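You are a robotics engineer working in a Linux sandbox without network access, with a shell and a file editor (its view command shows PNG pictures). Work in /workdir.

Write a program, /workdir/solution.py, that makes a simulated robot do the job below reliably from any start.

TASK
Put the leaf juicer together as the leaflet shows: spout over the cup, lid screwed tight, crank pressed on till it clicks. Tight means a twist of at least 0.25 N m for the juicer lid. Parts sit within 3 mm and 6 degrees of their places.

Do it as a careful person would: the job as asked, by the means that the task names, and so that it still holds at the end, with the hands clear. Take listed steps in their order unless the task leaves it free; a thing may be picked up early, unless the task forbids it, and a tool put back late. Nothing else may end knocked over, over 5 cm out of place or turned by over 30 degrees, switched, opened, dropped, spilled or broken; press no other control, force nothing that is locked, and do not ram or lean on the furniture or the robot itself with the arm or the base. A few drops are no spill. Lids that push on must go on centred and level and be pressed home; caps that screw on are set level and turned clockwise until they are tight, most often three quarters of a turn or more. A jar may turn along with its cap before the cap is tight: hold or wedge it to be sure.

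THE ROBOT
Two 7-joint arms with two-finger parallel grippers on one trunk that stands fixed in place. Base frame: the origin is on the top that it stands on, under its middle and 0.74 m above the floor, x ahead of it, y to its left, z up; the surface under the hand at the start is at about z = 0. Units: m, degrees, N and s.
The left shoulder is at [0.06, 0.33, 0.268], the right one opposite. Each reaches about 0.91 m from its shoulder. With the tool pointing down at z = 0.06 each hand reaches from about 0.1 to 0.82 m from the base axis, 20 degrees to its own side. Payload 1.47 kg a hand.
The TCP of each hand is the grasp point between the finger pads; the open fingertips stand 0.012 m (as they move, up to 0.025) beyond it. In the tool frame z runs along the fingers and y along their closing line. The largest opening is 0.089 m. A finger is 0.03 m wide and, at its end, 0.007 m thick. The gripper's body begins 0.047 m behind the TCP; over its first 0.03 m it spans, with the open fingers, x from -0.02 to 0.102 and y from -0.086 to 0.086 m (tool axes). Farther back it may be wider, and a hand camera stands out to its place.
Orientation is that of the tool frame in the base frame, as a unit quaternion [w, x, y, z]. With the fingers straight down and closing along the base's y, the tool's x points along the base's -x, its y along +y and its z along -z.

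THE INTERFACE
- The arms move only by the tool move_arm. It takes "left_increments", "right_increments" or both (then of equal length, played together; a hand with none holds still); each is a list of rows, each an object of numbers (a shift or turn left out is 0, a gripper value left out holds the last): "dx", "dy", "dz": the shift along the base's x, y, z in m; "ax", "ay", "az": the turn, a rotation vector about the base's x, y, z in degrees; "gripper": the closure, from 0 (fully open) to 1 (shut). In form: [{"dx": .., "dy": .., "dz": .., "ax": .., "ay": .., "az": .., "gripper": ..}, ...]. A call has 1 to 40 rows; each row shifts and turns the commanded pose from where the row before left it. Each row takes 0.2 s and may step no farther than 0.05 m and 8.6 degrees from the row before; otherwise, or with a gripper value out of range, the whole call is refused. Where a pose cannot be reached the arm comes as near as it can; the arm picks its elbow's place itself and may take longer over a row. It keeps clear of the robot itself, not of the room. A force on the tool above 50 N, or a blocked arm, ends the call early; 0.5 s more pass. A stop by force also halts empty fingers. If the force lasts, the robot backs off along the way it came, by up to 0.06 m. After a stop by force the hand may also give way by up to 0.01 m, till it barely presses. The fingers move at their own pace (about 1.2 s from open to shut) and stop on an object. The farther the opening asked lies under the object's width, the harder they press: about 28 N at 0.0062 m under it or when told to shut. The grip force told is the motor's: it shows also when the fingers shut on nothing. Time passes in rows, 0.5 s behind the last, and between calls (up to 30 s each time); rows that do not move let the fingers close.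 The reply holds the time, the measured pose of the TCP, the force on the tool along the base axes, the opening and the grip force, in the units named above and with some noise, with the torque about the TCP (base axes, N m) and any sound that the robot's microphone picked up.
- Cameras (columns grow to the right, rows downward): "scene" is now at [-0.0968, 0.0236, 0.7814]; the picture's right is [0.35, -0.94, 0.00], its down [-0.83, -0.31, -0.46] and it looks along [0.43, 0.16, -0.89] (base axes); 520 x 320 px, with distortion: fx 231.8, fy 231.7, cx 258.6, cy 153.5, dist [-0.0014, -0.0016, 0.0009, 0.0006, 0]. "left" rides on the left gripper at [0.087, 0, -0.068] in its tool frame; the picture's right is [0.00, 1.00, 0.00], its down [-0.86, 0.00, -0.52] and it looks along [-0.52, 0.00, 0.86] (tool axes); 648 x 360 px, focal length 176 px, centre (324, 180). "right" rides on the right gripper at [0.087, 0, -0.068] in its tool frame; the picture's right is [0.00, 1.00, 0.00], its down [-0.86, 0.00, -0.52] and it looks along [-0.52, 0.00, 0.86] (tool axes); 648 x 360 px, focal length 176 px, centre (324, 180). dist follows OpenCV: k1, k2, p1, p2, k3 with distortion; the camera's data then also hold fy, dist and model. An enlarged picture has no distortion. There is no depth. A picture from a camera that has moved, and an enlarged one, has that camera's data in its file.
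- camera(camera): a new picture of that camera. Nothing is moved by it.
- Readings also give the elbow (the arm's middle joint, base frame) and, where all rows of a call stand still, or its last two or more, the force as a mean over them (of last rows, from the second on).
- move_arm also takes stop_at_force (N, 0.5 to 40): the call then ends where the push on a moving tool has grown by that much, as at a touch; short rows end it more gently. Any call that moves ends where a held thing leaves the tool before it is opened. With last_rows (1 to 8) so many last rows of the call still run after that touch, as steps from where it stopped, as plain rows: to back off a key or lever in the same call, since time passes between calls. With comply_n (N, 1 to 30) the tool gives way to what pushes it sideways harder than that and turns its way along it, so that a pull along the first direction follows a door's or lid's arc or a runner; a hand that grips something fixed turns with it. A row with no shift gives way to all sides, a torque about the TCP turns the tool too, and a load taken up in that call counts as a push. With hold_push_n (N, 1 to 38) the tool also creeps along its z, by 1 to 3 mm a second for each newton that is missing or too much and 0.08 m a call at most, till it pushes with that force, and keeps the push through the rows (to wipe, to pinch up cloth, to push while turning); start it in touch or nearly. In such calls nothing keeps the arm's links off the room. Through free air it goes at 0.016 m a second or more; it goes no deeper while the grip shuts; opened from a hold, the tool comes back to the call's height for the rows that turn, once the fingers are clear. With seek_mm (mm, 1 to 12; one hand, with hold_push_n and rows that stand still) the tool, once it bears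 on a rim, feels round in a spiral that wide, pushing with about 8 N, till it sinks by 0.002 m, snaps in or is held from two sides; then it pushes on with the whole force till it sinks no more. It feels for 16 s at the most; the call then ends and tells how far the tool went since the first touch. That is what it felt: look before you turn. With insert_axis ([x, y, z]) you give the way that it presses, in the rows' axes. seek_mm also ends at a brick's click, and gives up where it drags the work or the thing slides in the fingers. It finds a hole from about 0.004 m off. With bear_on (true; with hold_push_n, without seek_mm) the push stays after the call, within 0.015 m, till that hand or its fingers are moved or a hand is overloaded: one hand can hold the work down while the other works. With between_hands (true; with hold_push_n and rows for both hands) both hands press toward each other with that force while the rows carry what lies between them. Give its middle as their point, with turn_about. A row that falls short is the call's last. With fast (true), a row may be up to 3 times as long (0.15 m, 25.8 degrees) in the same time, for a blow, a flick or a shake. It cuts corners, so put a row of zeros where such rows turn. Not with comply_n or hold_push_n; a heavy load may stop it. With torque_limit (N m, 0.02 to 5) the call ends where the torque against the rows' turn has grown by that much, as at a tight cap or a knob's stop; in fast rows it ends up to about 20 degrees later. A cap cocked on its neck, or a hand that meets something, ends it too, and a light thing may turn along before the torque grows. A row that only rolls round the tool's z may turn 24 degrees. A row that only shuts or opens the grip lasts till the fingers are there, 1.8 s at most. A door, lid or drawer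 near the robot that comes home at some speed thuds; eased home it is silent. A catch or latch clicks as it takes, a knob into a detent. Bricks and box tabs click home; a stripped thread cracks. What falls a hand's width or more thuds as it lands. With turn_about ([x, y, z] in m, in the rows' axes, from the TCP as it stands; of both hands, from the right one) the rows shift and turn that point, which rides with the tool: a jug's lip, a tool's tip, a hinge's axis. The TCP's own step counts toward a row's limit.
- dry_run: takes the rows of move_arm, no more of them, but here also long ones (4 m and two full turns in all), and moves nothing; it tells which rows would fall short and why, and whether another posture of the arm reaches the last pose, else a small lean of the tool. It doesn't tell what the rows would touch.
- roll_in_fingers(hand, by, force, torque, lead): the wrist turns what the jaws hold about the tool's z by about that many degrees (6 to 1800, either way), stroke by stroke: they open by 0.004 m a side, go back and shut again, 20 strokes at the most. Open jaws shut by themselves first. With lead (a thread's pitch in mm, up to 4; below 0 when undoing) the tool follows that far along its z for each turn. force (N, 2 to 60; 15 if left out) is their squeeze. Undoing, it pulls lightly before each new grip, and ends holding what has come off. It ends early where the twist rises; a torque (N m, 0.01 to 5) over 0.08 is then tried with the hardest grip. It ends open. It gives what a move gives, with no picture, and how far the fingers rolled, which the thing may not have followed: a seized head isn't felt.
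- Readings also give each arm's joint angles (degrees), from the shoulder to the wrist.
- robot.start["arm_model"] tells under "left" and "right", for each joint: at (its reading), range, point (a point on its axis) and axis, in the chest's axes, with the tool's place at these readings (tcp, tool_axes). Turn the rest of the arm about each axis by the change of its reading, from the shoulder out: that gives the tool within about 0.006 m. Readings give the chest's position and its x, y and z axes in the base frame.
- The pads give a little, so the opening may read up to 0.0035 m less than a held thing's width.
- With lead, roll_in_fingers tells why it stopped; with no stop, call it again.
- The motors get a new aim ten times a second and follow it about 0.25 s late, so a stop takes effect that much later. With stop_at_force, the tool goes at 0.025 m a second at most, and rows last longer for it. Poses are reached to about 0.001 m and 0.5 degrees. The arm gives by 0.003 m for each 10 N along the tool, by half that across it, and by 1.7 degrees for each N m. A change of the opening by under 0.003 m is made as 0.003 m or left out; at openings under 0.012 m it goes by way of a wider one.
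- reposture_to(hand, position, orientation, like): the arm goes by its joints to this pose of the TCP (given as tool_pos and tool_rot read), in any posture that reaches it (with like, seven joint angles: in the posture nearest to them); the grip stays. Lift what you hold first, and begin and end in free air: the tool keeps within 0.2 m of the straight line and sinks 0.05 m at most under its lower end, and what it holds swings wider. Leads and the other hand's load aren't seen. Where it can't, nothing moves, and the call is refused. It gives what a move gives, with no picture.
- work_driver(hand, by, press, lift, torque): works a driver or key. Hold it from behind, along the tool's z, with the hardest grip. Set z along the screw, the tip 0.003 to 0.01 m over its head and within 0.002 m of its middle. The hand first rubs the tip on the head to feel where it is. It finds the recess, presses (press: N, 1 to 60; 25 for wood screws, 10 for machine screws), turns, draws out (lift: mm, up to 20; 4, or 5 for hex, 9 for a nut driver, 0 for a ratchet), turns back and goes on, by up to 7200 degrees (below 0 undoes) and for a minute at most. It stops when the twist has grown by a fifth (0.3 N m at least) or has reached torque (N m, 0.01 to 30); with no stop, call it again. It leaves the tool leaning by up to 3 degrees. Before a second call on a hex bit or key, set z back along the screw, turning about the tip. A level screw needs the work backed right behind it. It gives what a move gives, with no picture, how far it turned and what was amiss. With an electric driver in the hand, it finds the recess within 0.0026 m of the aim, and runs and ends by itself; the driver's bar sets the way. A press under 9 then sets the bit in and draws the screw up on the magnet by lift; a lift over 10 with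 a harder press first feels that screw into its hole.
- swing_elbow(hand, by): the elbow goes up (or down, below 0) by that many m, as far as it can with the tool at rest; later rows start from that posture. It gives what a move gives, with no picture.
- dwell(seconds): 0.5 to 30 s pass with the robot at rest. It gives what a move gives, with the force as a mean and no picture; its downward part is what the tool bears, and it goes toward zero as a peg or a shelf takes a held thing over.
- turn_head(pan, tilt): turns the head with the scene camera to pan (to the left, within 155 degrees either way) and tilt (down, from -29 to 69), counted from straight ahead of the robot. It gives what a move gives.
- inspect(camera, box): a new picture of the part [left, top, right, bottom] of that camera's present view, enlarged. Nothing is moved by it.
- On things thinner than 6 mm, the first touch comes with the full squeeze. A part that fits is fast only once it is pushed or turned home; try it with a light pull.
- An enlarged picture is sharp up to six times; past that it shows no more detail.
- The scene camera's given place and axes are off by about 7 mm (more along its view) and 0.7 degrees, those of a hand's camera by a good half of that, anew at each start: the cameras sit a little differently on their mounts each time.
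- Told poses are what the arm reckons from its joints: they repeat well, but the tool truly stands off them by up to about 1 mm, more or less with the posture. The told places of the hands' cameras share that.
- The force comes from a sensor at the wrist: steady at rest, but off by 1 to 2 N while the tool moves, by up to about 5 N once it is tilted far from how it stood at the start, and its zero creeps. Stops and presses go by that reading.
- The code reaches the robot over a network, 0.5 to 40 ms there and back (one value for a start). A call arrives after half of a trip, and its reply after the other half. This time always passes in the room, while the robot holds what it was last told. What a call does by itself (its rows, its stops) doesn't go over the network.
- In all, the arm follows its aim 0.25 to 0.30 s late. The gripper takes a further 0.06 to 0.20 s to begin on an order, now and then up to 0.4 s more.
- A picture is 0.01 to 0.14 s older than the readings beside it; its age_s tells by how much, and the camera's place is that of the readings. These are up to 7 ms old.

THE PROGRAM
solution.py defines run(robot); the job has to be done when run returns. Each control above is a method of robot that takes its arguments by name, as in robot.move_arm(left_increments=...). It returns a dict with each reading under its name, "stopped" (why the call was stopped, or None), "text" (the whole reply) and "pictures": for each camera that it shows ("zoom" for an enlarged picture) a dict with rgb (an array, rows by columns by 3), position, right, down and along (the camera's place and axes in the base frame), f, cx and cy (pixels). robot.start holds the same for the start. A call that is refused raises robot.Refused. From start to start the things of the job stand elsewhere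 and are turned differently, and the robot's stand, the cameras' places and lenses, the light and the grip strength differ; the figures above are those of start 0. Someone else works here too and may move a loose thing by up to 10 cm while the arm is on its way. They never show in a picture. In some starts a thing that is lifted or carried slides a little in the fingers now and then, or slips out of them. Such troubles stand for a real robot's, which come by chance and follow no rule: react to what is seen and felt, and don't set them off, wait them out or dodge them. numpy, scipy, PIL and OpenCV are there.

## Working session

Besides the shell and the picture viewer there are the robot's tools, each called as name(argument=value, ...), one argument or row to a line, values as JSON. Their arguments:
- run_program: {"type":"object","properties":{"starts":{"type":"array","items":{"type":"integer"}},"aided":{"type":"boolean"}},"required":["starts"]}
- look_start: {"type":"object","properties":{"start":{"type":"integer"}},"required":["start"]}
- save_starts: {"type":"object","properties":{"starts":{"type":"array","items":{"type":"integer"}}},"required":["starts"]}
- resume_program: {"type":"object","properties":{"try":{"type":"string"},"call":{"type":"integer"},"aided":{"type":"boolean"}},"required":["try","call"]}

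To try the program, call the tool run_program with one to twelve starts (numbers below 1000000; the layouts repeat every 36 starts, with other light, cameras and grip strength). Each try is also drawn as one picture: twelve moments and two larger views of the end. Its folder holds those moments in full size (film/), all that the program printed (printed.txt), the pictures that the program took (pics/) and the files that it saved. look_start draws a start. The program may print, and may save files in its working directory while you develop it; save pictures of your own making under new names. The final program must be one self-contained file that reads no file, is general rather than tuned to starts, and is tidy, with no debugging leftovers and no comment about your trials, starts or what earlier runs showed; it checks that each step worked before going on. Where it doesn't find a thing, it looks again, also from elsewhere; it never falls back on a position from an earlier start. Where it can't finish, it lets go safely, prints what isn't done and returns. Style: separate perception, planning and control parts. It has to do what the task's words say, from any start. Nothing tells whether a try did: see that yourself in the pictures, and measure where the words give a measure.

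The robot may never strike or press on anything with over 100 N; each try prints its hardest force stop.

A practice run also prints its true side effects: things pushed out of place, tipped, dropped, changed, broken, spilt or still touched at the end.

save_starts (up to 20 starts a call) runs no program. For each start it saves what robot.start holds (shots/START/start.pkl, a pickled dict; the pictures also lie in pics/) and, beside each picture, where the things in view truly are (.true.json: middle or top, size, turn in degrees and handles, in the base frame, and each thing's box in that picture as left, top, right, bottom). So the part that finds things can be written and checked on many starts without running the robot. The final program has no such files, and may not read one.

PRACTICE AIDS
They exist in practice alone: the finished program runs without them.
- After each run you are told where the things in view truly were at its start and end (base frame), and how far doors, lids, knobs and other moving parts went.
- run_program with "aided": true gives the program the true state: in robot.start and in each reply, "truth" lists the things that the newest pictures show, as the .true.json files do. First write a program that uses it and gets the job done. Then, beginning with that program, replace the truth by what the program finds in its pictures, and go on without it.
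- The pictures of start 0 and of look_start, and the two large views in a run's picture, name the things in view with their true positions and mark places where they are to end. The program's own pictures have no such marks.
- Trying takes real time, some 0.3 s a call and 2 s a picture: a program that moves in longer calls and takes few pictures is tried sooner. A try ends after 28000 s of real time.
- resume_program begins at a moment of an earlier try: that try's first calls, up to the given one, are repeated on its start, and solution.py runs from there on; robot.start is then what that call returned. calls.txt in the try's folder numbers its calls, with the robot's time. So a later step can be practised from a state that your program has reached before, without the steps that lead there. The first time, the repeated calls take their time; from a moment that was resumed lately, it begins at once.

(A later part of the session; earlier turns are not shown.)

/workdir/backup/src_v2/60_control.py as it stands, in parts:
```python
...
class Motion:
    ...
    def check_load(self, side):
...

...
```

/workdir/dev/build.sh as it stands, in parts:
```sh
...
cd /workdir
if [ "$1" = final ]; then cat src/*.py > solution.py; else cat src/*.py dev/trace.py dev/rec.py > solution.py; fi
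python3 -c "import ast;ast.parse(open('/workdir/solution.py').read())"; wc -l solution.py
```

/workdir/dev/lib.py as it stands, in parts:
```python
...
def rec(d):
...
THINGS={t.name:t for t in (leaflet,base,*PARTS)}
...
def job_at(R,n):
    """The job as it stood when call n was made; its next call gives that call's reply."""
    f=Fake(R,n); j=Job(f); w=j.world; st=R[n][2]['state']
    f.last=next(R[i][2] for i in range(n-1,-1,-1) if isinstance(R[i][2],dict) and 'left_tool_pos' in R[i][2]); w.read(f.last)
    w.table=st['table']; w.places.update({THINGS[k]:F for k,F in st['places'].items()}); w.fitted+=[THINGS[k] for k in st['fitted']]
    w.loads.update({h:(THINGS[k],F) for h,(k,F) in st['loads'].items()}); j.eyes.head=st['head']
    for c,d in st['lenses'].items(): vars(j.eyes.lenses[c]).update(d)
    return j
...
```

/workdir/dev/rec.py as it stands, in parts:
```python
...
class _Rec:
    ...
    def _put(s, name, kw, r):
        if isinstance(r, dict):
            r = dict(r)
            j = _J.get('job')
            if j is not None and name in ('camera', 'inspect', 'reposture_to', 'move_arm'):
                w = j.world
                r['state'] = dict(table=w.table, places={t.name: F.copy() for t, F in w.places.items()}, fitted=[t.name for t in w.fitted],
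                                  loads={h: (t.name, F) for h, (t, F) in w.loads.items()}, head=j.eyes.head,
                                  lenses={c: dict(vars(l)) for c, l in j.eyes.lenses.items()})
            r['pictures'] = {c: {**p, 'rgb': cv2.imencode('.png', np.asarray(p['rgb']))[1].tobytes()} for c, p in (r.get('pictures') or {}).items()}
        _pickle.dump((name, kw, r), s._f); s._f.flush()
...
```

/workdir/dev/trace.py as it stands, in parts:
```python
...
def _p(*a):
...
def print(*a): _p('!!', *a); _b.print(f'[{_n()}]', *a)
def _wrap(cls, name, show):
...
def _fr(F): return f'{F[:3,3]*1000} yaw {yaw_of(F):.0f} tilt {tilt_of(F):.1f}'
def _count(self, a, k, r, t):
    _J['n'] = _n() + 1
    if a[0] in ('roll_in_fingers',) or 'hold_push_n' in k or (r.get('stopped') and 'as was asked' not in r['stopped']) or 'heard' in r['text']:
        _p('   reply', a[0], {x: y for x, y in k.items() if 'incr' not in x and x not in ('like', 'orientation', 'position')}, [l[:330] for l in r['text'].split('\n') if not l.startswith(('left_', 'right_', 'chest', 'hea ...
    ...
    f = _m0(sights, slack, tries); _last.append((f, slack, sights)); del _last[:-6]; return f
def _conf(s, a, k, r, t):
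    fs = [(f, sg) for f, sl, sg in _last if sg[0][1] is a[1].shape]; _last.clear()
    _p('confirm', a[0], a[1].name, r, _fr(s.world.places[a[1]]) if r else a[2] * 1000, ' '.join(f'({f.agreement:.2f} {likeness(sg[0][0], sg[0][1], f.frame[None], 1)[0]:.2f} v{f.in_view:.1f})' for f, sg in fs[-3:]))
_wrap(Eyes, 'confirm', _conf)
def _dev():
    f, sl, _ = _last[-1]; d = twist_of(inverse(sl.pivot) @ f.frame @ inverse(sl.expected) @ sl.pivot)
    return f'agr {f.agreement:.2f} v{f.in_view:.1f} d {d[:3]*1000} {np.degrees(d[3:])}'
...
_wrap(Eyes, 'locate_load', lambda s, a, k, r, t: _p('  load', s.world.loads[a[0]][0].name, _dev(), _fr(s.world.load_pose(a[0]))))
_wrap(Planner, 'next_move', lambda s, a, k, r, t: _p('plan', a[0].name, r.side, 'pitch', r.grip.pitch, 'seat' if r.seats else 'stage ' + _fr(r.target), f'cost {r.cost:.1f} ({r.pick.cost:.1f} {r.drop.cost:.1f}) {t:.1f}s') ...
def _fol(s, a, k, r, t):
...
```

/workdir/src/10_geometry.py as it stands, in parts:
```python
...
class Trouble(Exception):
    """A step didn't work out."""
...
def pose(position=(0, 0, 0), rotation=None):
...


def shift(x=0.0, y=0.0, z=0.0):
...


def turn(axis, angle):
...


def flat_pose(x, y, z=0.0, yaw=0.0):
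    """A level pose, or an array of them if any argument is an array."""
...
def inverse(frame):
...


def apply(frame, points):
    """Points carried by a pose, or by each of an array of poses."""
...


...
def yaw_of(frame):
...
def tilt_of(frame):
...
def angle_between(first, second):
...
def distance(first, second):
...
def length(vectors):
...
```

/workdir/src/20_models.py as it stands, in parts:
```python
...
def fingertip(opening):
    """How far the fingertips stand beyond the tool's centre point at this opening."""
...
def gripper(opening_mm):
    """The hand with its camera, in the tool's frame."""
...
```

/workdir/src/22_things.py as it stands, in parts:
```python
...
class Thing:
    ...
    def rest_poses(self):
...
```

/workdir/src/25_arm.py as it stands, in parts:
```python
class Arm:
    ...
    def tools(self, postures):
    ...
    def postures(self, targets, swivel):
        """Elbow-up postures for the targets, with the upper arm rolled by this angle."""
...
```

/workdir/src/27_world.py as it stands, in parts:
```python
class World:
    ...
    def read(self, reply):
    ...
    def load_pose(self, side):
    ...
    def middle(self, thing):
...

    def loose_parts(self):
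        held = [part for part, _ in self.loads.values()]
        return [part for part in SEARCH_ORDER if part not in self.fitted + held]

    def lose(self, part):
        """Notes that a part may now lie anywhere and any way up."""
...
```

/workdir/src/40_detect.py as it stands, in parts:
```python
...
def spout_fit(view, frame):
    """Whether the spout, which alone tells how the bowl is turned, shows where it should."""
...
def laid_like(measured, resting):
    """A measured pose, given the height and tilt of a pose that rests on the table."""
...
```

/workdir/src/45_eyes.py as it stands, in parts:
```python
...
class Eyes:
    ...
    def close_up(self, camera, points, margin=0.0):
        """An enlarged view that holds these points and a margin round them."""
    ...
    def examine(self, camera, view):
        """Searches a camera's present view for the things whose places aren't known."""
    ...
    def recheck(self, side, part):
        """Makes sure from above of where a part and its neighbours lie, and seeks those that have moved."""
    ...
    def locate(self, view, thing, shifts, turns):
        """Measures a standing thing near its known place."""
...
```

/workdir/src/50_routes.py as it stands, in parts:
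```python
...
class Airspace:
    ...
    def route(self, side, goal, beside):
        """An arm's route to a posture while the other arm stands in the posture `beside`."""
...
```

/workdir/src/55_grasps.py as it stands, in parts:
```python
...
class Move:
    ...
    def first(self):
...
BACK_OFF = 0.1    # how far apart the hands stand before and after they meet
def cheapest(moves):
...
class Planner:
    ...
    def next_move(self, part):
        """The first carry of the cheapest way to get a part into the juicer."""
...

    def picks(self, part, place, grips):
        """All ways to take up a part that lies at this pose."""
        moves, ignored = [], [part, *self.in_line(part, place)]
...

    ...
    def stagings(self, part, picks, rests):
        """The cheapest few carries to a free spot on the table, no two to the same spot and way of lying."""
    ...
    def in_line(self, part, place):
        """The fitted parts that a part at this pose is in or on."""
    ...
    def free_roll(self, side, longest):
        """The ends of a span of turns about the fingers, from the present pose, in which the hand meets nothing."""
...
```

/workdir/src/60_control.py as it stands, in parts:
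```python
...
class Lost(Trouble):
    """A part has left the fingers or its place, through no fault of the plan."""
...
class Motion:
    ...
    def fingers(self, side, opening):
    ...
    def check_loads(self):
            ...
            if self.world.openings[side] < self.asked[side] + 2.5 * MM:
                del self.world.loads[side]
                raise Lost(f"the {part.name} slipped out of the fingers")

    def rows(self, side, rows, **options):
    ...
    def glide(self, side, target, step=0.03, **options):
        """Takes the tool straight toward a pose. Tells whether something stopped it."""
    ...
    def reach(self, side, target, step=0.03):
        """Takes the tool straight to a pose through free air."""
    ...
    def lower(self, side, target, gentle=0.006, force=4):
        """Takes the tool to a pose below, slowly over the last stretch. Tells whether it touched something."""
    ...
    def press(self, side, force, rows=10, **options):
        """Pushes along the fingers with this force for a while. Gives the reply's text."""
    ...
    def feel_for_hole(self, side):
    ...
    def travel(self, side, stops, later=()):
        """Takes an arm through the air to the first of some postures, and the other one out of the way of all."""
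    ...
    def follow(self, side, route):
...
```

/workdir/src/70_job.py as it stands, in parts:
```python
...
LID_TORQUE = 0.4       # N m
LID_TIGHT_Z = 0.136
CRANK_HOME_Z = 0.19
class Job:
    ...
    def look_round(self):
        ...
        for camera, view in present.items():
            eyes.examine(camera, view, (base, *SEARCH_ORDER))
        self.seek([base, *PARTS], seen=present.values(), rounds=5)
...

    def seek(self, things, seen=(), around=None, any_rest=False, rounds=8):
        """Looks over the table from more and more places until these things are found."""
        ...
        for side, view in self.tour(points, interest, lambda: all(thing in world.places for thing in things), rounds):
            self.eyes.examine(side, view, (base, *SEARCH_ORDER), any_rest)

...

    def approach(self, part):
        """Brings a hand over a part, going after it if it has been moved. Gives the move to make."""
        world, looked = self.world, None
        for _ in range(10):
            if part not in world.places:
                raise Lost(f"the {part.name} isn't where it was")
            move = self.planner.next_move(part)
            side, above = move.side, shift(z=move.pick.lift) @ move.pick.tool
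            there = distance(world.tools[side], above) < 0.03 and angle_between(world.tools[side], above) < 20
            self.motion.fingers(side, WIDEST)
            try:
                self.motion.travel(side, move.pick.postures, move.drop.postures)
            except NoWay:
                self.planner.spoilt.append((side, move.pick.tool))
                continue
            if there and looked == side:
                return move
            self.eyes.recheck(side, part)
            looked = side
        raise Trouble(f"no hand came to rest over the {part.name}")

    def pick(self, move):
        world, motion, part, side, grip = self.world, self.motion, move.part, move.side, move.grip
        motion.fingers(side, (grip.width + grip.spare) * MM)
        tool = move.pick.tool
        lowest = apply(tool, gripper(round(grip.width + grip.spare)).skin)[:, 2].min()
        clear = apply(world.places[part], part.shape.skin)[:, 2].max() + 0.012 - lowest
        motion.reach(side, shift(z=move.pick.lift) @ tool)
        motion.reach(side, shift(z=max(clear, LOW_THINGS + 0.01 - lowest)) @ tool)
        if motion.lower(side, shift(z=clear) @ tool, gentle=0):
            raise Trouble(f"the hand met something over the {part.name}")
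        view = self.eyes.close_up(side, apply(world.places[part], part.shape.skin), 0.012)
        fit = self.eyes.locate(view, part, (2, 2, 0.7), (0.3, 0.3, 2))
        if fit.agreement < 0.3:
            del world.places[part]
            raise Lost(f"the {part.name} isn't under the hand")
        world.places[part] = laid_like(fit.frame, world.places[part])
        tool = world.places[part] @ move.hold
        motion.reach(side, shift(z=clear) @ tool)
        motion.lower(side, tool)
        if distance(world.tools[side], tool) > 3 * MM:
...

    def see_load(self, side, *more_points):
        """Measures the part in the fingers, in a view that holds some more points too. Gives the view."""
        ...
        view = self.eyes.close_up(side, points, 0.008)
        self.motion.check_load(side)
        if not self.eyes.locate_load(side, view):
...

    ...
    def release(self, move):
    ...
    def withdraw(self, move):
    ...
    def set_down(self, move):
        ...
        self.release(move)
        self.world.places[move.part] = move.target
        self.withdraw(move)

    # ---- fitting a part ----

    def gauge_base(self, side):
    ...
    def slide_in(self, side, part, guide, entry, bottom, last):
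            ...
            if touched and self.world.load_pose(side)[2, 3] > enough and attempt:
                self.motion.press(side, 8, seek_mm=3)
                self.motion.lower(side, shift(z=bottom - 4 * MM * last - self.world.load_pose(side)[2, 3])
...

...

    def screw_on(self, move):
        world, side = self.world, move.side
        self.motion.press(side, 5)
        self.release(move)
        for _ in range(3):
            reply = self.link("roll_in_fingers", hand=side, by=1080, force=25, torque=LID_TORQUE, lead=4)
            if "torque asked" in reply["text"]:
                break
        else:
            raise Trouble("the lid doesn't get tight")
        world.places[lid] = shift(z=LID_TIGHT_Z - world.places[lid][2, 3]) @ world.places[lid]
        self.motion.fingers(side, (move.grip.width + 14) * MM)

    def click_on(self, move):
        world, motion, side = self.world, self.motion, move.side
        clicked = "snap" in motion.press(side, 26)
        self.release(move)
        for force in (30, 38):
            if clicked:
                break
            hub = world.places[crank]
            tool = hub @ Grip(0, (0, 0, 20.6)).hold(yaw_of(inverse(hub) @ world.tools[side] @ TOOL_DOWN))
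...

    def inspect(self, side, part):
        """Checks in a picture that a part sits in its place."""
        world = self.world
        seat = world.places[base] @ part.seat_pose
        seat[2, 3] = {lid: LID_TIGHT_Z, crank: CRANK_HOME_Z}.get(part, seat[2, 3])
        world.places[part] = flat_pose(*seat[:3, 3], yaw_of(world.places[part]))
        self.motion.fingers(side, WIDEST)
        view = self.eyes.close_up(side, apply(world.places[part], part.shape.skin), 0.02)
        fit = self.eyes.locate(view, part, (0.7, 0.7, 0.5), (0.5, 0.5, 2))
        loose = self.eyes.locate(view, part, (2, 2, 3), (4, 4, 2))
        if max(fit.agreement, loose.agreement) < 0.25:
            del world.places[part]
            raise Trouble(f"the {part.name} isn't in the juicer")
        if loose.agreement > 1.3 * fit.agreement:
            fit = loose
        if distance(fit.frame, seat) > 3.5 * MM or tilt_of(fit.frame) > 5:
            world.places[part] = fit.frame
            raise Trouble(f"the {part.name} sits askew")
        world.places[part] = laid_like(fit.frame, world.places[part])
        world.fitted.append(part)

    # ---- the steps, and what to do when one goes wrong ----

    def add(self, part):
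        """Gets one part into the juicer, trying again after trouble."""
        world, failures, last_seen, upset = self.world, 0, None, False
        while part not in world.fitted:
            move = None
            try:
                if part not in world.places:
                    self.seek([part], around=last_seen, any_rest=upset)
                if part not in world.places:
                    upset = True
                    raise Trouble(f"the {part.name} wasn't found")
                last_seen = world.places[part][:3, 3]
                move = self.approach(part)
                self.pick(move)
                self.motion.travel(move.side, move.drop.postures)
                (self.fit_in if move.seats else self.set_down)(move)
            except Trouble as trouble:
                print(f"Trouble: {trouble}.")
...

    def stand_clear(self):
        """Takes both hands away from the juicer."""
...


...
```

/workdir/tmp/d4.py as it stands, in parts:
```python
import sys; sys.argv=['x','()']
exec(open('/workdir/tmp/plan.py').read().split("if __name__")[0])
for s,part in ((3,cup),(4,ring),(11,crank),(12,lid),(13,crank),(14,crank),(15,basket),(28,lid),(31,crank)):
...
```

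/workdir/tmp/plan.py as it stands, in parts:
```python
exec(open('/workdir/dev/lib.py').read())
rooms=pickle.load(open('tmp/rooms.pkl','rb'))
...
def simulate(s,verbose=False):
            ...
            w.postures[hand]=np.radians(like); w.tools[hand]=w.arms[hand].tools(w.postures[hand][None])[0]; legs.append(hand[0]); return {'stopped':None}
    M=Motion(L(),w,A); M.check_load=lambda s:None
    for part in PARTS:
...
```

```bash
cd /workdir; python3 - <<'E'
def sub(f,a,b,n=1):
    s=open(f).read(); assert s.count(a)>=1,(f,a); open(f,'w').write(s.replace(a,b) if n==0 else s.replace(a,b,n))
sub('src/60_control.py','''                del self.world.loads[side]
''','''                del self.world.loads[side]
                self.world.lose(part)
''')
f='src/70_job.py'
sub(f,'eyes.examine(camera, view, (base, *SEARCH_ORDER))','eyes.examine(camera, view)')
sub(f,'def seek(self, things, seen=(), around=None, any_rest=False, rounds=8):','def seek(self, things, seen=(), around=None, rounds=8):')
sub(f,'self.eyes.examine(side, view, (base, *SEARCH_ORDER), any_rest)','self.eyes.examine(side, view)')
s=open(f).read()
i=s.index('    def approach'); k=s.index('    def see_load')
s=s[:i]+'''    def approach(self, part):
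        """Brings a hand over a part, going after it if it has been moved. Gives the move to make."""
        world, looked = self.world, None
        for _ in range(10):
            move = self.planner.next_move(part)
            side, pick = move.first.side, move.first.pick
            above = shift(z=pick.lift) @ pick.tool
            there = distance(world.tools[side], above) < 0.03 and angle_between(world.tools[side], above) < 20
            self.motion.fingers(side, WIDEST)
            try:
                self.motion.travel(side, pick.postures, move.first.drop.postures)
            except NoWay:
                self.planner.spoilt.append((side, pick.tool))
                continue
            if not (there and looked == side) and not self.planner.in_line(part, world.places[part]):
                before, looked = dict(world.places), side
                self.eyes.recheck(side, part)
                if part not in world.places:
                    raise Lost(f"the {part.name} isn't where it was")
                if world.changed_near(part, before):
                    continue
            if part is not cup or not self.turns_out_upended(move.first):
                return move
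        raise Trouble(f"no hand came to rest over the {part.name}")

    def turns_out_upended(self, move):
        """Feels whether the clear cup's top is open, if that is in doubt. Tells whether it stands otherwise than thought."""
        world, motion, side, place = self.world, self.motion, move.side, self.world.places[cup]
        if len(world.ways[cup]) == 1 or abs(place[2, 2]) < 0.9:
            return False
        rim = pose(world.middle(cup) * (1, 1, 2), move.pick.tool[:3, :3]) @ shift(z=-fingertip(0))
        rise = max(world.tools[side][2, 3], rim[2, 3] + LOW_THINGS)
        motion.fingers(side, 0)
        motion.reach(side, shift(z=rise - rim[2, 3]) @ rim)
        motion.reach(side, shift(z=0.03) @ rim)
        shut = motion.lower(side, shift(z=-6 * MM) @ rim, gentle=0.02, force=3)
        motion.rise(side, rise)
        world.ways[cup] = [cup.rest_poses[-1 if shut else 0]]
        if shut == (place[2, 2] < 0):
            return False
        world.places[cup] = shift(*place[:2, 3]) @ world.ways[cup][0]
        return True

    def pick(self, move):
        world, motion, part, side, grip = self.world, self.motion, move.part, move.side, move.grip
        motion.fingers(side, (grip.width + grip.spare) * MM)
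        tool = move.pick.tool
        lowest = apply(tool, gripper(round(grip.width + grip.spare)).skin)[:, 2].min()
        clear = apply(world.places[part], part.shape.skin)[:, 2].max() + 0.012 - lowest
        motion.reach(side, shift(z=move.pick.lift) @ tool)
        motion.reach(side, shift(z=max(clear, LOW_THINGS + 0.01 - lowest)) @ tool)
        if motion.lower(side, shift(z=clear) @ tool, gentle=0):
            raise Trouble(f"the hand met something over the {part.name}")
        view = self.eyes.close_up(side, apply(world.places[part], part.shape.skin), 0.012)
        fit = self.eyes.locate(view, part, (2, 2, 0.7), (0.3, 0.3, 2))
        if fit.agreement < 0.3:
            world.lose(part)
            raise Lost(f"the {part.name} isn't under the hand")
        if part is bowl and move.seats and spout_fit(view, fit.frame).agreement < 0.55:
            raise Trouble("the spout isn't where it seemed to be")
        world.places[part] = laid_like(fit.frame, world.places[part])
        tool = world.places[part] @ move.hold
        motion.reach(side, shift(z=clear) @ tool)
        motion.lower(side, tool)
        if distance(world.tools[side], tool) > 3 * MM:
            raise Trouble(f"the fingers didn't get round the {part.name}")
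        if not motion.grasp(side, grip):
            raise Trouble(f"the fingers didn't close on the {part.name}")
        self.note_load(move, world.places.pop(part))
        motion.rise(side, tool[2, 3] + move.pick.lift)
        self.see_load(side)

    def note_load(self, move, place):
        """Enters that the fingers have shut on a part at this pose, which centres it between them."""
        grasp = inverse(self.world.tools[move.side]) @ place
        self.world.loads[move.side] = (move.part, shift(y=inverse(move.hold)[1, 3] - grasp[1, 3]) @ grasp)

    def take_over(self, move):
        """Passes a part from one hand to the other in the air."""
        world, motion, side, giver = self.world, self.motion, move.side, move.giver.side
        motion.travel(giver, move.giver.drop.postures[::-1])
        self.see_load(giver)
        motion.fingers(side, WIDEST)
        motion.follow(side, self.airspace.route(side, move.pick.postures[0], world.postures[giver]))
        tool = world.load_pose(giver) @ move.hold
        motion.reach(side, tool @ shift(z=-0.07))
        if motion.glide(side, tool, 0.005, stop_at_force=5) or not motion.grasp(side, move.grip):
            raise Trouble(f"the {side} hand didn't get hold of the {move.part.name}")
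        self.note_load(move, world.load_pose(giver))
        del world.loads[giver]
        motion.fingers(giver, WIDEST)
        motion.reach(giver, world.tools[giver] @ shift(z=-BACK_OFF))
        self.see_load(side)

'''+s[k:]
s=s.replace('self.motion.check_load(side)','self.motion.check_loads()').replace('self.motion.press(side, 8, seek_mm=3)','self.motion.feel_for_hole(side)')
s=s.replace('''        self.world.places[move.part] = move.target
        self.withdraw(move)
''','''        self.world.places[move.part] = move.target
        if move.part is not cup or len(self.world.ways[cup]) == 1:
            self.world.ways[move.part] = [shift(z=move.target[2, 3]) @ pose(rotation=move.target[:3, :3])]
        self.withdraw(move)
''')
i=s.index('    def screw_on'); k=s.index('    def click_on')
s=s[:i]+'''    def screw_on(self, move):
        world, motion, side = self.world, self.motion, move.side
        motion.press(side, 5)
        self.release(move)
        start, end = self.planner.free_roll(side, 120)
        poised = world.tools[side] @ turn(Z_AXIS, start)
        if end - start < 20:
            raise Trouble("the hand has no room to turn the lid")
        for _ in range(int(MOST_LID_TURN / (end - start))):
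            poised[2, 3] = world.tools[side][2, 3]
            motion.fingers(side, (move.grip.width + 11) * MM)
            motion.reach(side, poised)
            reply = self.link("roll_in_fingers", hand=side, by=float(end - start), force=25, torque=LID_TORQUE, lead=4)
            if "torque asked" in reply["text"]:
                break
        else:
            raise Trouble("the lid doesn't get tight")
        world.places[lid] = shift(z=LID_TIGHT_Z - world.places[lid][2, 3]) @ world.places[lid]
        motion.fingers(side, (move.grip.width + 14) * MM)

'''+s[k:]
i=s.index('    def inspect'); k=s.index('    def stand_clear')
s=s[:i]+'''    def inspect(self, side, part):
        """Checks in a picture that a part sits in its place."""
        world, guide = self.world, part.guides[0][0]
        x, y, z = (world.places[guide] @ inverse(guide.seat_pose) @ part.seat_pose)[:3, 3]
        seat = flat_pose(x, y, {lid: LID_TIGHT_Z, crank: CRANK_HOME_Z}.get(part, part.seat[1] * MM), yaw_of(world.places[part]))
        world.places[part] = seat
        self.motion.fingers(side, WIDEST)
        view = self.eyes.close_up(side, apply(seat, part.shape.skin), 0.02)
        fit = self.eyes.locate(view, part, (1.2, 1.2, 0.5), (0.5, 0.5, 2))
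        loose = self.eyes.locate(view, part, (2, 2, 3), (4, 4, 2))
        if max(fit.agreement, loose.agreement) < 0.25:
            world.lose(part)
            raise Trouble(f"the {part.name} isn't in the juicer")
        if loose.agreement > 1.3 * fit.agreement and (distance(loose.frame, seat) > 4 * MM or tilt_of(loose.frame) > 5):
            world.places[part] = loose.frame
            raise Trouble(f"the {part.name} sits askew")
        world.places[part] = laid_like(fit.frame, seat)
        world.fitted.append(part)

    # ---- the steps, and what to do when one goes wrong ----

    def add(self, part):
        """Gets one part into the juicer, trying again after trouble."""
        world, failures, last_seen = self.world, 0, None
        while part not in world.fitted:
            move = None
            try:
                if part not in world.places:
                    self.seek([part], around=last_seen)
                if part not in world.places:
                    world.lose(part)
                    raise Trouble(f"the {part.name} wasn't found")
                last_seen = world.middle(part)
                move = self.approach(part)
                self.carry_out(move)
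            except Trouble as trouble:
                print(f"Trouble: {trouble}.")
                failures += 0.5 if isinstance(trouble, Lost) else 2 if isinstance(trouble, OutOfReach) else 1
                if isinstance(trouble, OutOfReach):
                    world.lose(part)
                if move:
                    last_seen = world.tools[move.first.side][:3, 3]
                    if not isinstance(trouble, Lost):
                        failed, site = (move.first, move.first.pick) if part in world.places else (move, move.drop)
                        self.planner.spoilt.append((failed.side, site.tool))
                    self.recover(move)
                if failures >= 7:
                    raise

    def carry_out(self, move):
        self.pick(move.first)
        if move.giver:
            self.take_over(move)
        self.motion.travel(move.side, move.drop.postures)
        (self.fit_in if move.seats else self.set_down)(move)

    def recover(self, move):
        """Leaves the hands of a failed move empty and high up."""
        world, motion = self.world, self.motion
        steps = {step.side: step for step in (move, move.first)}
        for side, step in sorted(steps.items(), key=lambda pair: pair[0] in world.loads):
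            tool = world.tools[side]
            if side not in world.loads:
                motion.fingers(side, max(world.openings[side], step.grip.width * MM) + 0.012)
            near = min((step.pick, step.drop), key=lambda site: distance(site.tool, tool))
            if near.lift != BACK_OFF:
                motion.rise(side, near.tool[2, 3] + near.lift)
            elif side not in world.loads and distance(near.tool, tool) < 0.08:
                motion.reach(side, near.tool @ shift(z=-BACK_OFF))
            if side in world.loads:
                way_down = self.planner.way_down(step)
                motion.travel(side, way_down.drop.postures)
                self.set_down(way_down)

'''+s[k:]
s=s.replace('''LID_TIGHT_Z =''','''MOST_LID_TURN = 1500
LID_TIGHT_Z =''')
open(f,'w').write(s)
sub('src/55_grasps.py','''    def picks(self''','''    def way_down(self, move):
        """The rest of a carry that puts the part in the fingers down on the table."""
        best = cheapest(self.stagings(move.part, [move], move.part.rest_poses))
        if best is None:
            raise Trouble(f"there is no place to put the {move.part.name} down")
        return best

    def picks(self''')
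sub('src/27_world.py','''    def loose_parts(self):''','''    def changed_near(self, part, before):
        """Whether a part or anything near it lies otherwise than at these earlier places."""
        return any(thing not in before or length(apply(frame - before[thing], thing.shape.skin)).max() > 8 * MM
                   for thing, frame in self.places.items() if length(self.middle(thing) - self.middle(part)) < 0.2)

    def loose_parts(self):''')
s=open('dev/trace.py').read()
i=s.index('def _conf'); k=s.index('def _dev')
s=s[:i]+'''_e0 = explanations; _ex = []
def explanations(*a):
    r = _e0(*a); _ex[:] = r; return r
def _conf(s, a, k, r, t):
    _p('identify', a[0], a[2].name, a[1][:2] * 1000, '->', (_ex[0].thing.name, _fr(_ex[0].frame)) if _ex else None, ' '.join(f'({e.thing.name[:3]} {tilt_of(e.frame):.0f} {e.score:.2f})' for e in _ex[:4]), '' if a[2] in s.world.places else 'NO')
_wrap(Eyes, 'identify', _conf)
'''+s[k:]
s=s.replace("'pitch', r.grip.pitch,","'pitch', r.grip.pitch, r.grip.roll, *(('from giver', r.giver.grip.pitch, _fr(r.pick.tool)) if r.giver else ()),")
s+='''_wrap(Planner, 'free_roll', lambda s, a, k, r, t: _p('free_roll', r))
_wrap(Job, 'turns_out_upended', lambda s, a, k, r, t: _p('probe', r, [round(tilt_of(w)) for w in s.world.ways[cup]]))
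'''
s=s.replace("if a[0] in ('roll_in_fingers',) or","if (a[0] in ('roll_in_fingers',) and 'stopped' in r['text']) or")
open('dev/trace.py','w').write(s)
s=open('tmp/plan.py').read()
s=s.replace("M.check_load=lambda s:None","M.check_loads=lambda:None")
open('tmp/plan.py','w').write(s)
s=open('dev/rec.py').read()
s=s.replace("fitted=[t.name for t in w.fitted],","fitted=[t.name for t in w.fitted], ways={t.name: list(v) for t, v in w.ways.items()},")
open('dev/rec.py','w').write(s)
s=open('dev/lib.py').read()
s=s.replace("    for c,d in st['lenses'].items()","    w.ways.update({THINGS[k]:v for k,v in st.get('ways',{}).items()})\n    for c,d in st['lenses'].items()")
open('dev/lib.py','w').write(s)
E
dev/build.sh; (python3 tmp/plan.py "range(0,18)" > tmp/o1 2>&1 &); python3 tmp/plan.py "range(18,36)" > tmp/o2 2>&1; sleep 5; cat tmp/o1 tmp/o2 | cut -c1-250
```

```text
2417 solution.py
0 4s cup:lrl 0.0/0.0 | sie:ll 0.0/0.0 | bow:lrr 0.0/0.0 | bas:rlll 1.1/0.4 | sea:lrr 0.0/0.0 | aug:rlll 0.1/0.0 | lid:ll 0.0/0.0 | cra*65:rrr 0.4/1.1 | cra:rll 0.0/0.0
1 5s cup:rr 0.6/1.1 | sie:rr 0.4/1.0 | bow:rrll 0.0/0.1 | bas:ll 0.0/0.0 | sea:lll 1.0/0.0 | aug:lll 0.0/0.0 | lid:lrrr 0.0/0.5 | cra*65:lrrr 0.4/1.1 | cra:rrr 0.0/0.0
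2 4s cup:rr 0.4/0.4 | sie:rr 0.0/0.1 | bow:rlrl 0.0/0.0 | bas:rrlrll 0.5/0.4 | sea:ll 0.0/0.0 | aug:lll 0.0/0.0 | lid:lrrr 0.0/0.0 | cra*65:rrr 0.4/1.2 | cra:rll 0.0/0.0
3 6s cup:lrrl 0.0/2.6 | sie:ll 0.0/2.7 | bow:ll 0.0/0.0 | bas:ll 0.0/0.0 | sea:llllrrrrrr 0.0/0.4 | aug:rr 0.0/0.2 | lid:rr 0.7/0.7 | cra*65:rrrrr 0.4/1.1 | cra:rr 0.0/0.1
4 14s cup:rr 0.0/0.1 | sie:rr 0.0/0.1 | bow:rlrl 0.0/0.0 | bas:lrr 0.0/0.0 | noway | noway | noway | noway | sea:lllll 5.9/0.0 | aug:ll 2.0/0.0 | lid:lll 0.0/0.0 | cra*65:lrrr 0.4/1.1 | cra:lrrr 0.0/0.0
5 7s cup:ll 1.0/0.4 | sie:lllrrr 0.6/0.4 | bow:rlllll 0.0/0.0 | bas:lrr 0.0/0.0 | sea:rrr 0.0/0.0 | aug:rrr 0.0/0.0 | lid:llrrr 0.1/0.0 | cra*-90:rrrrrr 4.7/0.0 | cra*65:rrr 0.4/1.1 | cra:rrr 0.0/0.0
6 4s cup:rr 0.4/0.4 | sie:rr 0.0/0.1 | bow:lrr 0.0/0.1 | bas:lrr 0.4/0.4 | sea:lrr 0.0/0.0 | aug:rrr 0.2/0.0 | lid:rr 0.0/0.0 | cra*65:rrrr 0.4/1.1 | cra:lrr 0.0/0.0
7 4s cup:rr 0.0/0.1 | sie:lrr 0.0/0.1 | bow:rrll 0.0/0.0 | bas:rll 0.0/0.0 | sea:lrrrr 0.0/0.0 | aug:rrr 0.0/0.0 | lid:rr 0.0/0.0 | cra*65:rlr 0.4/1.1 | cra:rlll 0.0/0.0
8 4s cup:rlr 0.0/0.0 | sie:rrrr 3.5/0.5 | bow:rr 0.0/0.0 | bas:rllll 0.0/0.0 | sea:ll 0.0/0.0 | aug:rll 0.0/0.0 | lid:lll 0.1/0.0 | cra:lrrrr 1.3/0.4
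9 4s cup:rr 0.0/0.1 | sie:rr 0.0/0.1 | bow:lrr 0.0/0.1 | bas:rr 0.0/0.0 | sea:rrlll 1.1/0.0 | aug:ll 0.0/0.0 | lid:lrrr 0.0/0.0 | cra*65:rrr 3.1/1.2 | cra:lrrr 0.0/0.0
10 6s cup:rlr 0.0/0.0 | sie:lrr 0.1/0.0 | bow:rllrl 0.4/0.4 | basket? | sea:ll 2.6/0.7 | aug:ll 0.0/0.4 | lid*45:llrrrrr 2.1/0.8 | lid:rlr 0.0/0.4 | cra*65:rllll 2.5/1.1 | cra:ll 0.0/0.9
11 7s cup:rr 0.1/0.2 | sie:rr 0.0/0.1 | bow:rr 0.0/0.3 | bas:rr 0.0/0.1 | sea:rll 0.0/0.0 | aug:lrr 0.0/0.0 | lid:rr 0.0/0.1 | cra*90:rrr 0.6/0.4 | cra*65:lrrr 0.4/1.1 | cra:rrr 0.0/0.0
12 7s cup:rlr 0.1/0.0 | sie:rr 0.0/0.0 | bow:rll 0.0/0.0 | bas:ll 0.0/0.0 | sea:ll 0.0/0.0 | aug:ll 0.1/0.0 | lid*25:ll 1.9/0.4 | lid:ll 0.0/0.0 | cra*90:rll 0.0/0.0 | cra*65:lrrr 0.4/1.1 | cra:lrrlr 0.0/0.5
19 6s cup:rllrll 0.5/0.4 | sieve? | bow:lllrr 0.0/0.0 | bas:rr 0.0/0.0 | sea:rr 0.0/0.0 | aug:rrr 3.5/0.4 | lid:rrlllll 1.6/0.0 | cra*65:lrr 0.9/1.1 | cra:rll 0.0/0.0
20 4s cup:rlr 0.0/0.0 | sie:rllrr 0.0/0.0 | bow:rll 0.0/0.0 | bas:lrl 0.4/0.4 | sea:ll 0.0/0.0 | aug:ll 0.0/0.0 | lid:ll 0.0/0.0 | cra*65:lll 0.4/1.1 | cra:lll 0.0/0.0
21 8s cup:lrrr 0.0/0.0 | sie:rll 0.0/0.0 | bow:ll 0.0/0.0 | bas:ll 0.0/0.0 | sea:ll 0.5/0.0 | aug:lrrrlrr 0.6/0.4 | lid:rlll 1.3/0.0 | cra*65:lrr 0.4/1.1 | cra:lrrr 0.0/0.1
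22 4s cup:lrl 0.0/0.0 | sie:llrr 0.4/0.4 | bow:lrr 0.0/0.8 | basket? | sea:rrllll 0.7/0.0 | aug:llll 3.4/0.4 | lid:lrll 0.2/0.0 | cra:llll 1.2/0.0
23 6s cup:lrrr 0.4/0.5 | sie:rr 0.0/0.0 | bow:rlll 0.0/0.2 | bas:ll 0.0/0.1 | sea:lrrlrr 0.3/0.0 | aug:rlrr 0.0/0.0 | lid:rlll 0.1/0.1 | cra*65:lrrrrrr 4.3/1.5 | cra:rll 0.0/0.0
24 4s cup:rr 0.1/0.2 | sie:rr 0.0/0.1 | bow:rr 0.0/0.3 | bas:rlrll 0.4/0.4 | sea:lll 0.0/0.0 | aug:lrr 0.3/0.0 | lid:rr 0.0/0.1 | cra*65:rrr 0.4/1.3 | cra:rrr 0.0/0.0
25 4s cup:rlr 0.6/0.0 | sie:rr 0.0/0.0 | bow:rr 0.0/0.0 | bas:llrlrr 0.7/0.4 | sea:rll 1.0/0.0 | aug:ll 0.0/0.0 | lid:llrlrr 0.0/0.2 | cra*65:rlllll 0.4/1.1 | cra:lll 0.0/0.0
26 5s cup:ll 0.0/0.8 | sie:llrrr 0.4/0.5 | bow:rll 0.0/0.0 | bas:ll 0.0/0.0 | sea:ll 0.0/0.0 | aug:rll 0.0/0.0 | lid:lllrrrr 2.0/0.2 | cra*65:rlllll 0.4/1.1 | cra:rll 0.2/0.0
27 5s cup:rrlll 1.3/0.0 | sie:lrrr 0.4/1.2 | bow:rlrl 0.0/0.0 | bas:lrrrrrlr 0.0/0.1 | sea:rrr 1.4/0.0 | aug:rr 0.0/0.0 | lid:rr 1.6/0.0 | cra*65:rrr 0.4/1.2 | cra:rlrll 0.0/0.0
28 6s cup:lrl 0.0/0.2 | sie:rll 0.0/0.1 | bow:lrrr 0.5/0.4 | bas:rll 0.4/0.4 | sea:lrr 0.0/0.0 | aug:lrr 0.4/0.0 | lid:rr 4.7/0.0 | cra*65:rlr 0.7/1.1 | cra:lrrr 0.0/0.0
29 4s cup:rlr 0.0/0.0 | sie:lrrrr 1.2/0.0 | bow:rlll 0.0/0.0 | bas:ll 0.0/0.0 | sea:ll 0.0/0.0 | aug:ll 0.4/0.4 | lid:rllll 0.0/0.0 | cra*65:rlrl 0.4/1.1 | cra:rlll 0.7/0.0
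31 5s cup:rlrl 0.0/0.0 | sie:lrr 0.0/0.0 | bow:rr 0.0/0.0 | bas:rr 0.0/0.0 | sea:rr 0.0/0.0 | aug:rr 0.0/0.0 | lid:rrr 0.0/0.0 | cra:rrrr 1.2/0.0
32 6s cup:rr 0.4/0.5 | sie:rll 0.0/0.0 | bow:lrrrrlr 0.0/0.0 | bas:lrr 0.0/0.0 | sea:rrr 0.0/0.0 | aug:rlll 0.4/0.4 | lid:rll 0.0/0.0 | cra*65:llll 0.4/1.1 | cra:rll 0.0/0.0
33 4s cup:rll 0.4/0.7 | sie:lrr 0.0/0.0 | bow:rll 0.0/0.0 | bas:ll 0.0/0.0 | sea:ll 0.0/0.0 | aug:ll 0.0/0.0 | lid:llrrr 0.0/0.3 | cra*65:rlr 0.4/1.1 | cra:rrr 0.3/0.5
35 4s cup:rlr 0.0/0.0 | sie:rr 0.0/0.0 | bow:lrlr 0.5/0.7 | bas:rll 0.0/0.0 | sea:ll 0.0/0.0 | aug:ll 0.0/0.0 | lid:lllrrr 0.5/0.2 | cra*65:lrrr 1.4/1.1 | cra:rr 0.0/0.5
```

```bash
cd /workdir; sleep 20; tail -n +14 tmp/o1 | cut -c1-300
```

```text
13 4s cup:lrlr 0.4/0.5 | sie:rrlllrrrrlrr 5.4/0.0 | bow:rlr 0.0/0.0 | basket? | sea:rrr 0.0/0.0 | aug:rlll 0.0/0.0 | lid:lrrllr 1.7/0.0 | crank FAIL neither hand can bring the crank to its place
14 6s cup:lrr 0.9/0.5 | sie:rr 0.0/0.0 | bow:rll 0.0/0.0 | bas:ll 0.0/0.0 | sea:ll 0.0/0.0 | aug:lll 0.2/0.0 | lid:rlll 0.1/0.0 | cra*90:ll 0.0/0.0 | cra*65:lrrr 0.4/1.1 | cra:llrrrr 0.0/0.4
15 5s cup:lrl 0.0/0.1 | sie:lrr 0.0/0.1 | bow:lrr 0.0/0.1 | bas:rrrrr 3.9/0.4 | sea:rr 0.0/0.0 | aug:rrr 0.0/0.0 | lid:rr 0.0/0.0 | cra*65:rrr 0.4/1.1 | cra:lrrr 0.0/0.0
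16 5s cup:rlr 0.4/0.5 | sie:lrlr 0.1/0.0 | bow:rllll 2.0/1.7 | bas:rlll 0.4/0.4 | sea:ll 0.4/0.8 | aug:lll 0.4/0.4 | lid:llrrlrr 0.3/0.4 | cra*65:rlrr 0.4/1.2 | cra:rrlr 0.0/1.3
17 5s cup:lrr 0.2/0.0 | sie:rrr 0.4/0.4 | bow:llrr 0.0/0.0 | bas:rlr 0.0/0.0 | sea:rll 0.0/0.0 | aug:lll 0.1/0.0 | lid:ll 0.0/0.0 | cra*65:rlll 0.4/1.1 | cra:lll 0.0/0.0
```

run_program(
  starts=[0,1,4,5,6,8,11,12,13,16,20,22],
)

```text
start 0: the simulator could not run this start; take another

start 1: the simulator could not run this start; take another

start 4: the program ran to its end; ended at 684 s after 414 calls; force stops 0; side effects: none; picture: runs/022_start4/film.png
truly, at the start (base frame, m): juice cup middle [0.641, -0.305, 0.026], turned -85.0 degrees; foam sieve middle [0.435, -0.543, 0.012], turned -51.0 degrees; spouted bowl middle [0.386, -0.112, 0.035], turned -61.0 degrees; strainer basket middle [0.263, 0.009, 0.031], turned 113.0 degrees; seal ring middle [0.017, 0.145, 0.005], turned 0.0 degrees; juicer auger middle [0.092, 0.021, 0.053], turned -64.0 degrees; juicer lid middle [0.496, -0.152, 0.022], turned 63.0 degrees; juicer crank middle [0.445, -0.368, 0.011], turned 44.0 degrees; juicer leaflet middle [0.59, 0.022, 0.133], turned -48.0 degrees
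truly, at the end (base frame, m): juice cup middle [0.339, -0.285, 0.038], turned 5.0 degrees; foam sieve middle [0.34, -0.285, 0.062], turned -1.0 degrees; spouted bowl middle [0.303, -0.25, 0.113], turned -46.0 degrees; juicer auger middle [0.293, -0.239, 0.152], turned -20.0 degrees; juicer lid middle [0.292, -0.239, 0.157], turned 35.0 degrees; juicer crank middle [0.316, -0.262, 0.211], turned -45.0 degrees
[413] The juicer is put together.
[414] cpu 79.8

start 5: the simulator could not run this start; take another

start 6: the simulator could not run this start; take another

start 8: the program ran to its end; ended at 755 s after 472 calls; force stops 0; side effects: none; picture: runs/022_start8/film.png
truly, at the start (base frame, m): juice cup middle [0.269, -0.122, 0.026], turned -29.0 degrees; foam sieve middle [-0.027, 0.159, 0.012], turned -90.0 degrees; spouted bowl middle [0.361, 0.148, 0.035], turned 50.0 degrees; strainer basket middle [0.376, 0.413, 0.031], turned -72.0 degrees; seal ring middle [0.467, 0.397, 0.005], turned 37.0 degrees; juicer auger middle [0.472, 0.289, 0.053], turned 102.0 degrees; juicer lid middle [0.214, 0.077, 0.022], turned -72.0 degrees; juicer crank middle [0.077, -0.076, 0.011], turned -125.0 degrees; juicer leaflet middle [0.563, 0.023, 0.133], turned -128.0 degrees
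truly, at the end (base frame, m): juice cup middle [0.281, 0.227, 0.038], turned 16.0 degrees; foam sieve middle [0.281, 0.227, 0.062], turned 162.0 degrees; spouted bowl middle [0.317, 0.263, 0.113], turned -135.0 degrees; juicer auger middle [0.327, 0.274, 0.152], turned 103.0 degrees; juicer lid middle [0.328, 0.274, 0.157], turned 7.0 degrees; juicer crank middle [0.305, 0.25, 0.211], turned -133.0 degrees; juicer leaflet middle [0.563, 0.023, 0.133], turned -128.0 degrees
[97] Trouble: the sieve slipped out of the fingers.
[295] Trouble: the lid slipped out of the fingers.
[412] Trouble: the crank slipped out of the fingers.
[456]    [refused] reposture_to it found no way there; nothing moved
[471] The juicer is put together.
[472] cpu 81.1

start 11: the simulator could not run this start; take another

start 12: the program ran to its end; ended at 692 s after 413 calls; force stops 0; side effects: none; picture: runs/022_start12/film.png
truly, at the start (base frame, m): juice cup middle [0.146, -0.01, 0.026], turned 73.0 degrees; foam sieve middle [0.256, 0.019, 0.012], turned 1.0 degrees; spouted bowl middle [0.626, 0.339, 0.035], turned -35.0 degrees; strainer basket middle [0.46, 0.442, 0.031], turned -103.0 degrees; seal ring middle [0.508, 0.273, 0.005], turned -5.0 degrees; juicer auger middle [0.336, 0.374, 0.053], turned 96.0 degrees; juicer lid middle [0.233, 0.334, 0.022], turned -98.0 degrees; juicer crank middle [0.402, 0.197, 0.011], turned -141.0 degrees; juicer leaflet middle [0.508, -0.044, 0.133], turned -138.0 degrees
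truly, at the end (base frame, m): juice cup middle [0.28, 0.226, 0.038], turned 102.0 degrees; foam sieve middle [0.281, 0.226, 0.062], turned 16.0 degrees; spouted bowl middle [0.317, 0.262, 0.113], turned -135.0 degrees; juicer auger middle [0.328, 0.273, 0.152], turned 84.0 degrees; juicer lid middle [0.328, 0.274, 0.157], turned -85.0 degrees; juicer crank middle [0.304, 0.249, 0.211], turned -135.0 degrees
[357] Trouble: the crank isn't under the hand.
[412] The juicer is put together.
[413] cpu 76.6

start 13: the program ran to its end; ended at 621 s after 387 calls; force stops 0; side effects: none; picture: runs/022_start13/film.png
truly, at the start (base frame, m): juice cup middle [0.164, -0.146, 0.026], turned -125.0 degrees; foam sieve middle [-0.014, 0.228, 0.012], turned 169.0 degrees; spouted bowl middle [0.303, 0.078, 0.035], turned -53.0 degrees; seal ring middle [0.356, 0.153, 0.005], turned -48.0 degrees; juicer auger middle [0.47, 0.553, 0.053], turned 49.0 degrees; juicer lid middle [0.08, 0.09, 0.022], turned -172.0 degrees; juicer crank middle [-0.057, 0.067, 0.011], turned 41.0 degrees
truly, at the end (base frame, m): juice cup middle [0.21, 0.227, 0.038], turned -6.0 degrees; foam sieve middle [0.21, 0.226, 0.062], turned 170.0 degrees; spouted bowl middle [0.245, 0.262, 0.113], turned -134.0 degrees; juicer auger middle [0.257, 0.274, 0.152], turned 5.0 degrees; juicer lid middle [0.256, 0.274, 0.157], turned 173.0 degrees; juicer crank middle [-0.057, 0.067, 0.011], turned 41.0 degrees
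[85]    [refused] reposture_to it found no way there; nothing moved
[92] Trouble: the right hand didn't get where it should.
[97]    [refused] reposture_to it found no way there; nothing moved
[103] Trouble: the right hand didn't get where it should.
[189] Trouble: the fingers didn't get round the basket.
[371] Trouble: neither hand can bring the crank to its place.
[376] Trouble: neither hand can bring the crank to its place.
[382] Trouble: neither hand can bring the crank to its place.
[387] Trouble: neither hand can bring the crank to its place.
[387] Giving up: neither hand can bring the crank to its place. Not fitted: crank.
[387] cpu 76.5

start 16: the program ran to its end; ended at 657 s after 395 calls; force stops 0; side effects: none; picture: runs/022_start16/film.png
truly, at the start (base frame, m): juice cup middle [0.386, 0.291, 0.026], turned 29.0 degrees; foam sieve middle [0.184, -0.07, 0.012], turned 128.0 degrees; spouted bowl middle [0.155, 0.465, 0.035], turned -164.0 degrees; strainer basket middle [0.186, 0.552, 0.031], turned -35.0 degrees; seal ring middle [0.036, 0.577, 0.005], turned 73.0 degrees; juicer auger middle [0.272, 0.383, 0.053], turned 6.0 degrees; juicer lid middle [0.053, 0.169, 0.022], turned 140.0 degrees; juicer crank middle [0.271, 0.076, 0.011], turned 13.0 degrees; juicer leaflet middle [0.57, 0.211, 0.133], turned -98.0 degrees
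truly, at the end (base frame, m): juice cup middle [0.188, 0.208, 0.038], turned 28.0 degrees; foam sieve middle [0.188, 0.209, 0.062], turned 98.0 degrees; spouted bowl middle [0.189, 0.26, 0.113], turned -90.0 degrees; strainer basket middle [0.189, 0.275, 0.127], turned -7.0 degrees; seal ring middle [0.189, 0.276, 0.153], turned -5.0 degrees; juicer auger middle [0.189, 0.275, 0.152], turned -24.0 degrees; juicer lid middle [0.189, 0.276, 0.157], turned 6.0 degrees; juicer crank middle [0.189, 0.242, 0.211], turned -90.0 degrees
[394] The juicer is put together.
[395] cpu 72.1

start 20: the simulator could not run this start; take another

start 22: the simulator could not run this start; take another
```

```bash
cd /workdir; ls runs | grep 022; ls -la runs/022_start0 runs/022_start1 2>&1 | head -30; ps aux --sort=-%cpu | head -5; free -m; df -h /workdir | tail -1
```

```text
022_start0
022_start1
022_start11
022_start12
022_start13
022_start16
022_start20
022_start22
022_start4
022_start5
022_start6
022_start8
runs/022_start0:
total 8692
drwxr-xr-x  4 agent agent    4096 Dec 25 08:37 .
drwxr-xr-x 64 agent agent    4096 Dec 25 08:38 ..
drwxr-xr-x  2 agent agent    4096 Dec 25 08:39 .link
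drwxr-xr-x  2 agent agent    4096 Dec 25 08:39 pics
-rw-r--r--  1 agent agent       0 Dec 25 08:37 printed.txt
-rw-r--r--  1 agent agent 8753138 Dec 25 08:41 rec.pkl
-rw-r--r--  1 agent agent  126026 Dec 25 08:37 solution.py
-rw-r--r--  1 agent agent    1566 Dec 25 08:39 trace.txt

runs/022_start1:
total 8128
drwxr-xr-x  4 agent agent    4096 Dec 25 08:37 .
drwxr-xr-x 64 agent agent    4096 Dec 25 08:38 ..
drwxr-xr-x  2 agent agent    4096 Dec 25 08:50 .link
drwxr-xr-x  2 agent agent    4096 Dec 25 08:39 pics
-rw-r--r--  1 agent agent       0 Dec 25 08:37 printed.txt
-rw-r--r--  1 agent agent 8175477 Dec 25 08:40 rec.pkl
-rw-r--r--  1 agent agent  126026 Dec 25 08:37 solution.py
-rw-r--r--  1 agent agent    2184 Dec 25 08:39 trace.txt
USER       PID %CPU %MEM    VSZ   RSS TTY      STAT START   TIME COMMAND
root         1  0.4  0.3  67348 14636 ?        S<Ll 04:12   1:20 /process_api --firecracker-init --addr 0.0.0.0:2024 --max-ws-buffer-size 32768 --block-local-connections --log-vsock-port 5002 --control-vsock-port 5001 --listen-vsock-port 2024 --tcp-readiness-only --auth-required
root      6091  0.3  0.0      0     0 ?        I    08:50   0:04 [kdamond.0]
root        51  0.2  0.0      0     0 ?        S    04:12   0:54 [kswapd0]
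               total        used        free      shared  buff/cache   available
Mem:            3984         379        3420          13         410        3604
Swap:              0           0           0
/dev/vda        252G  4.0G   78G   5% /
```

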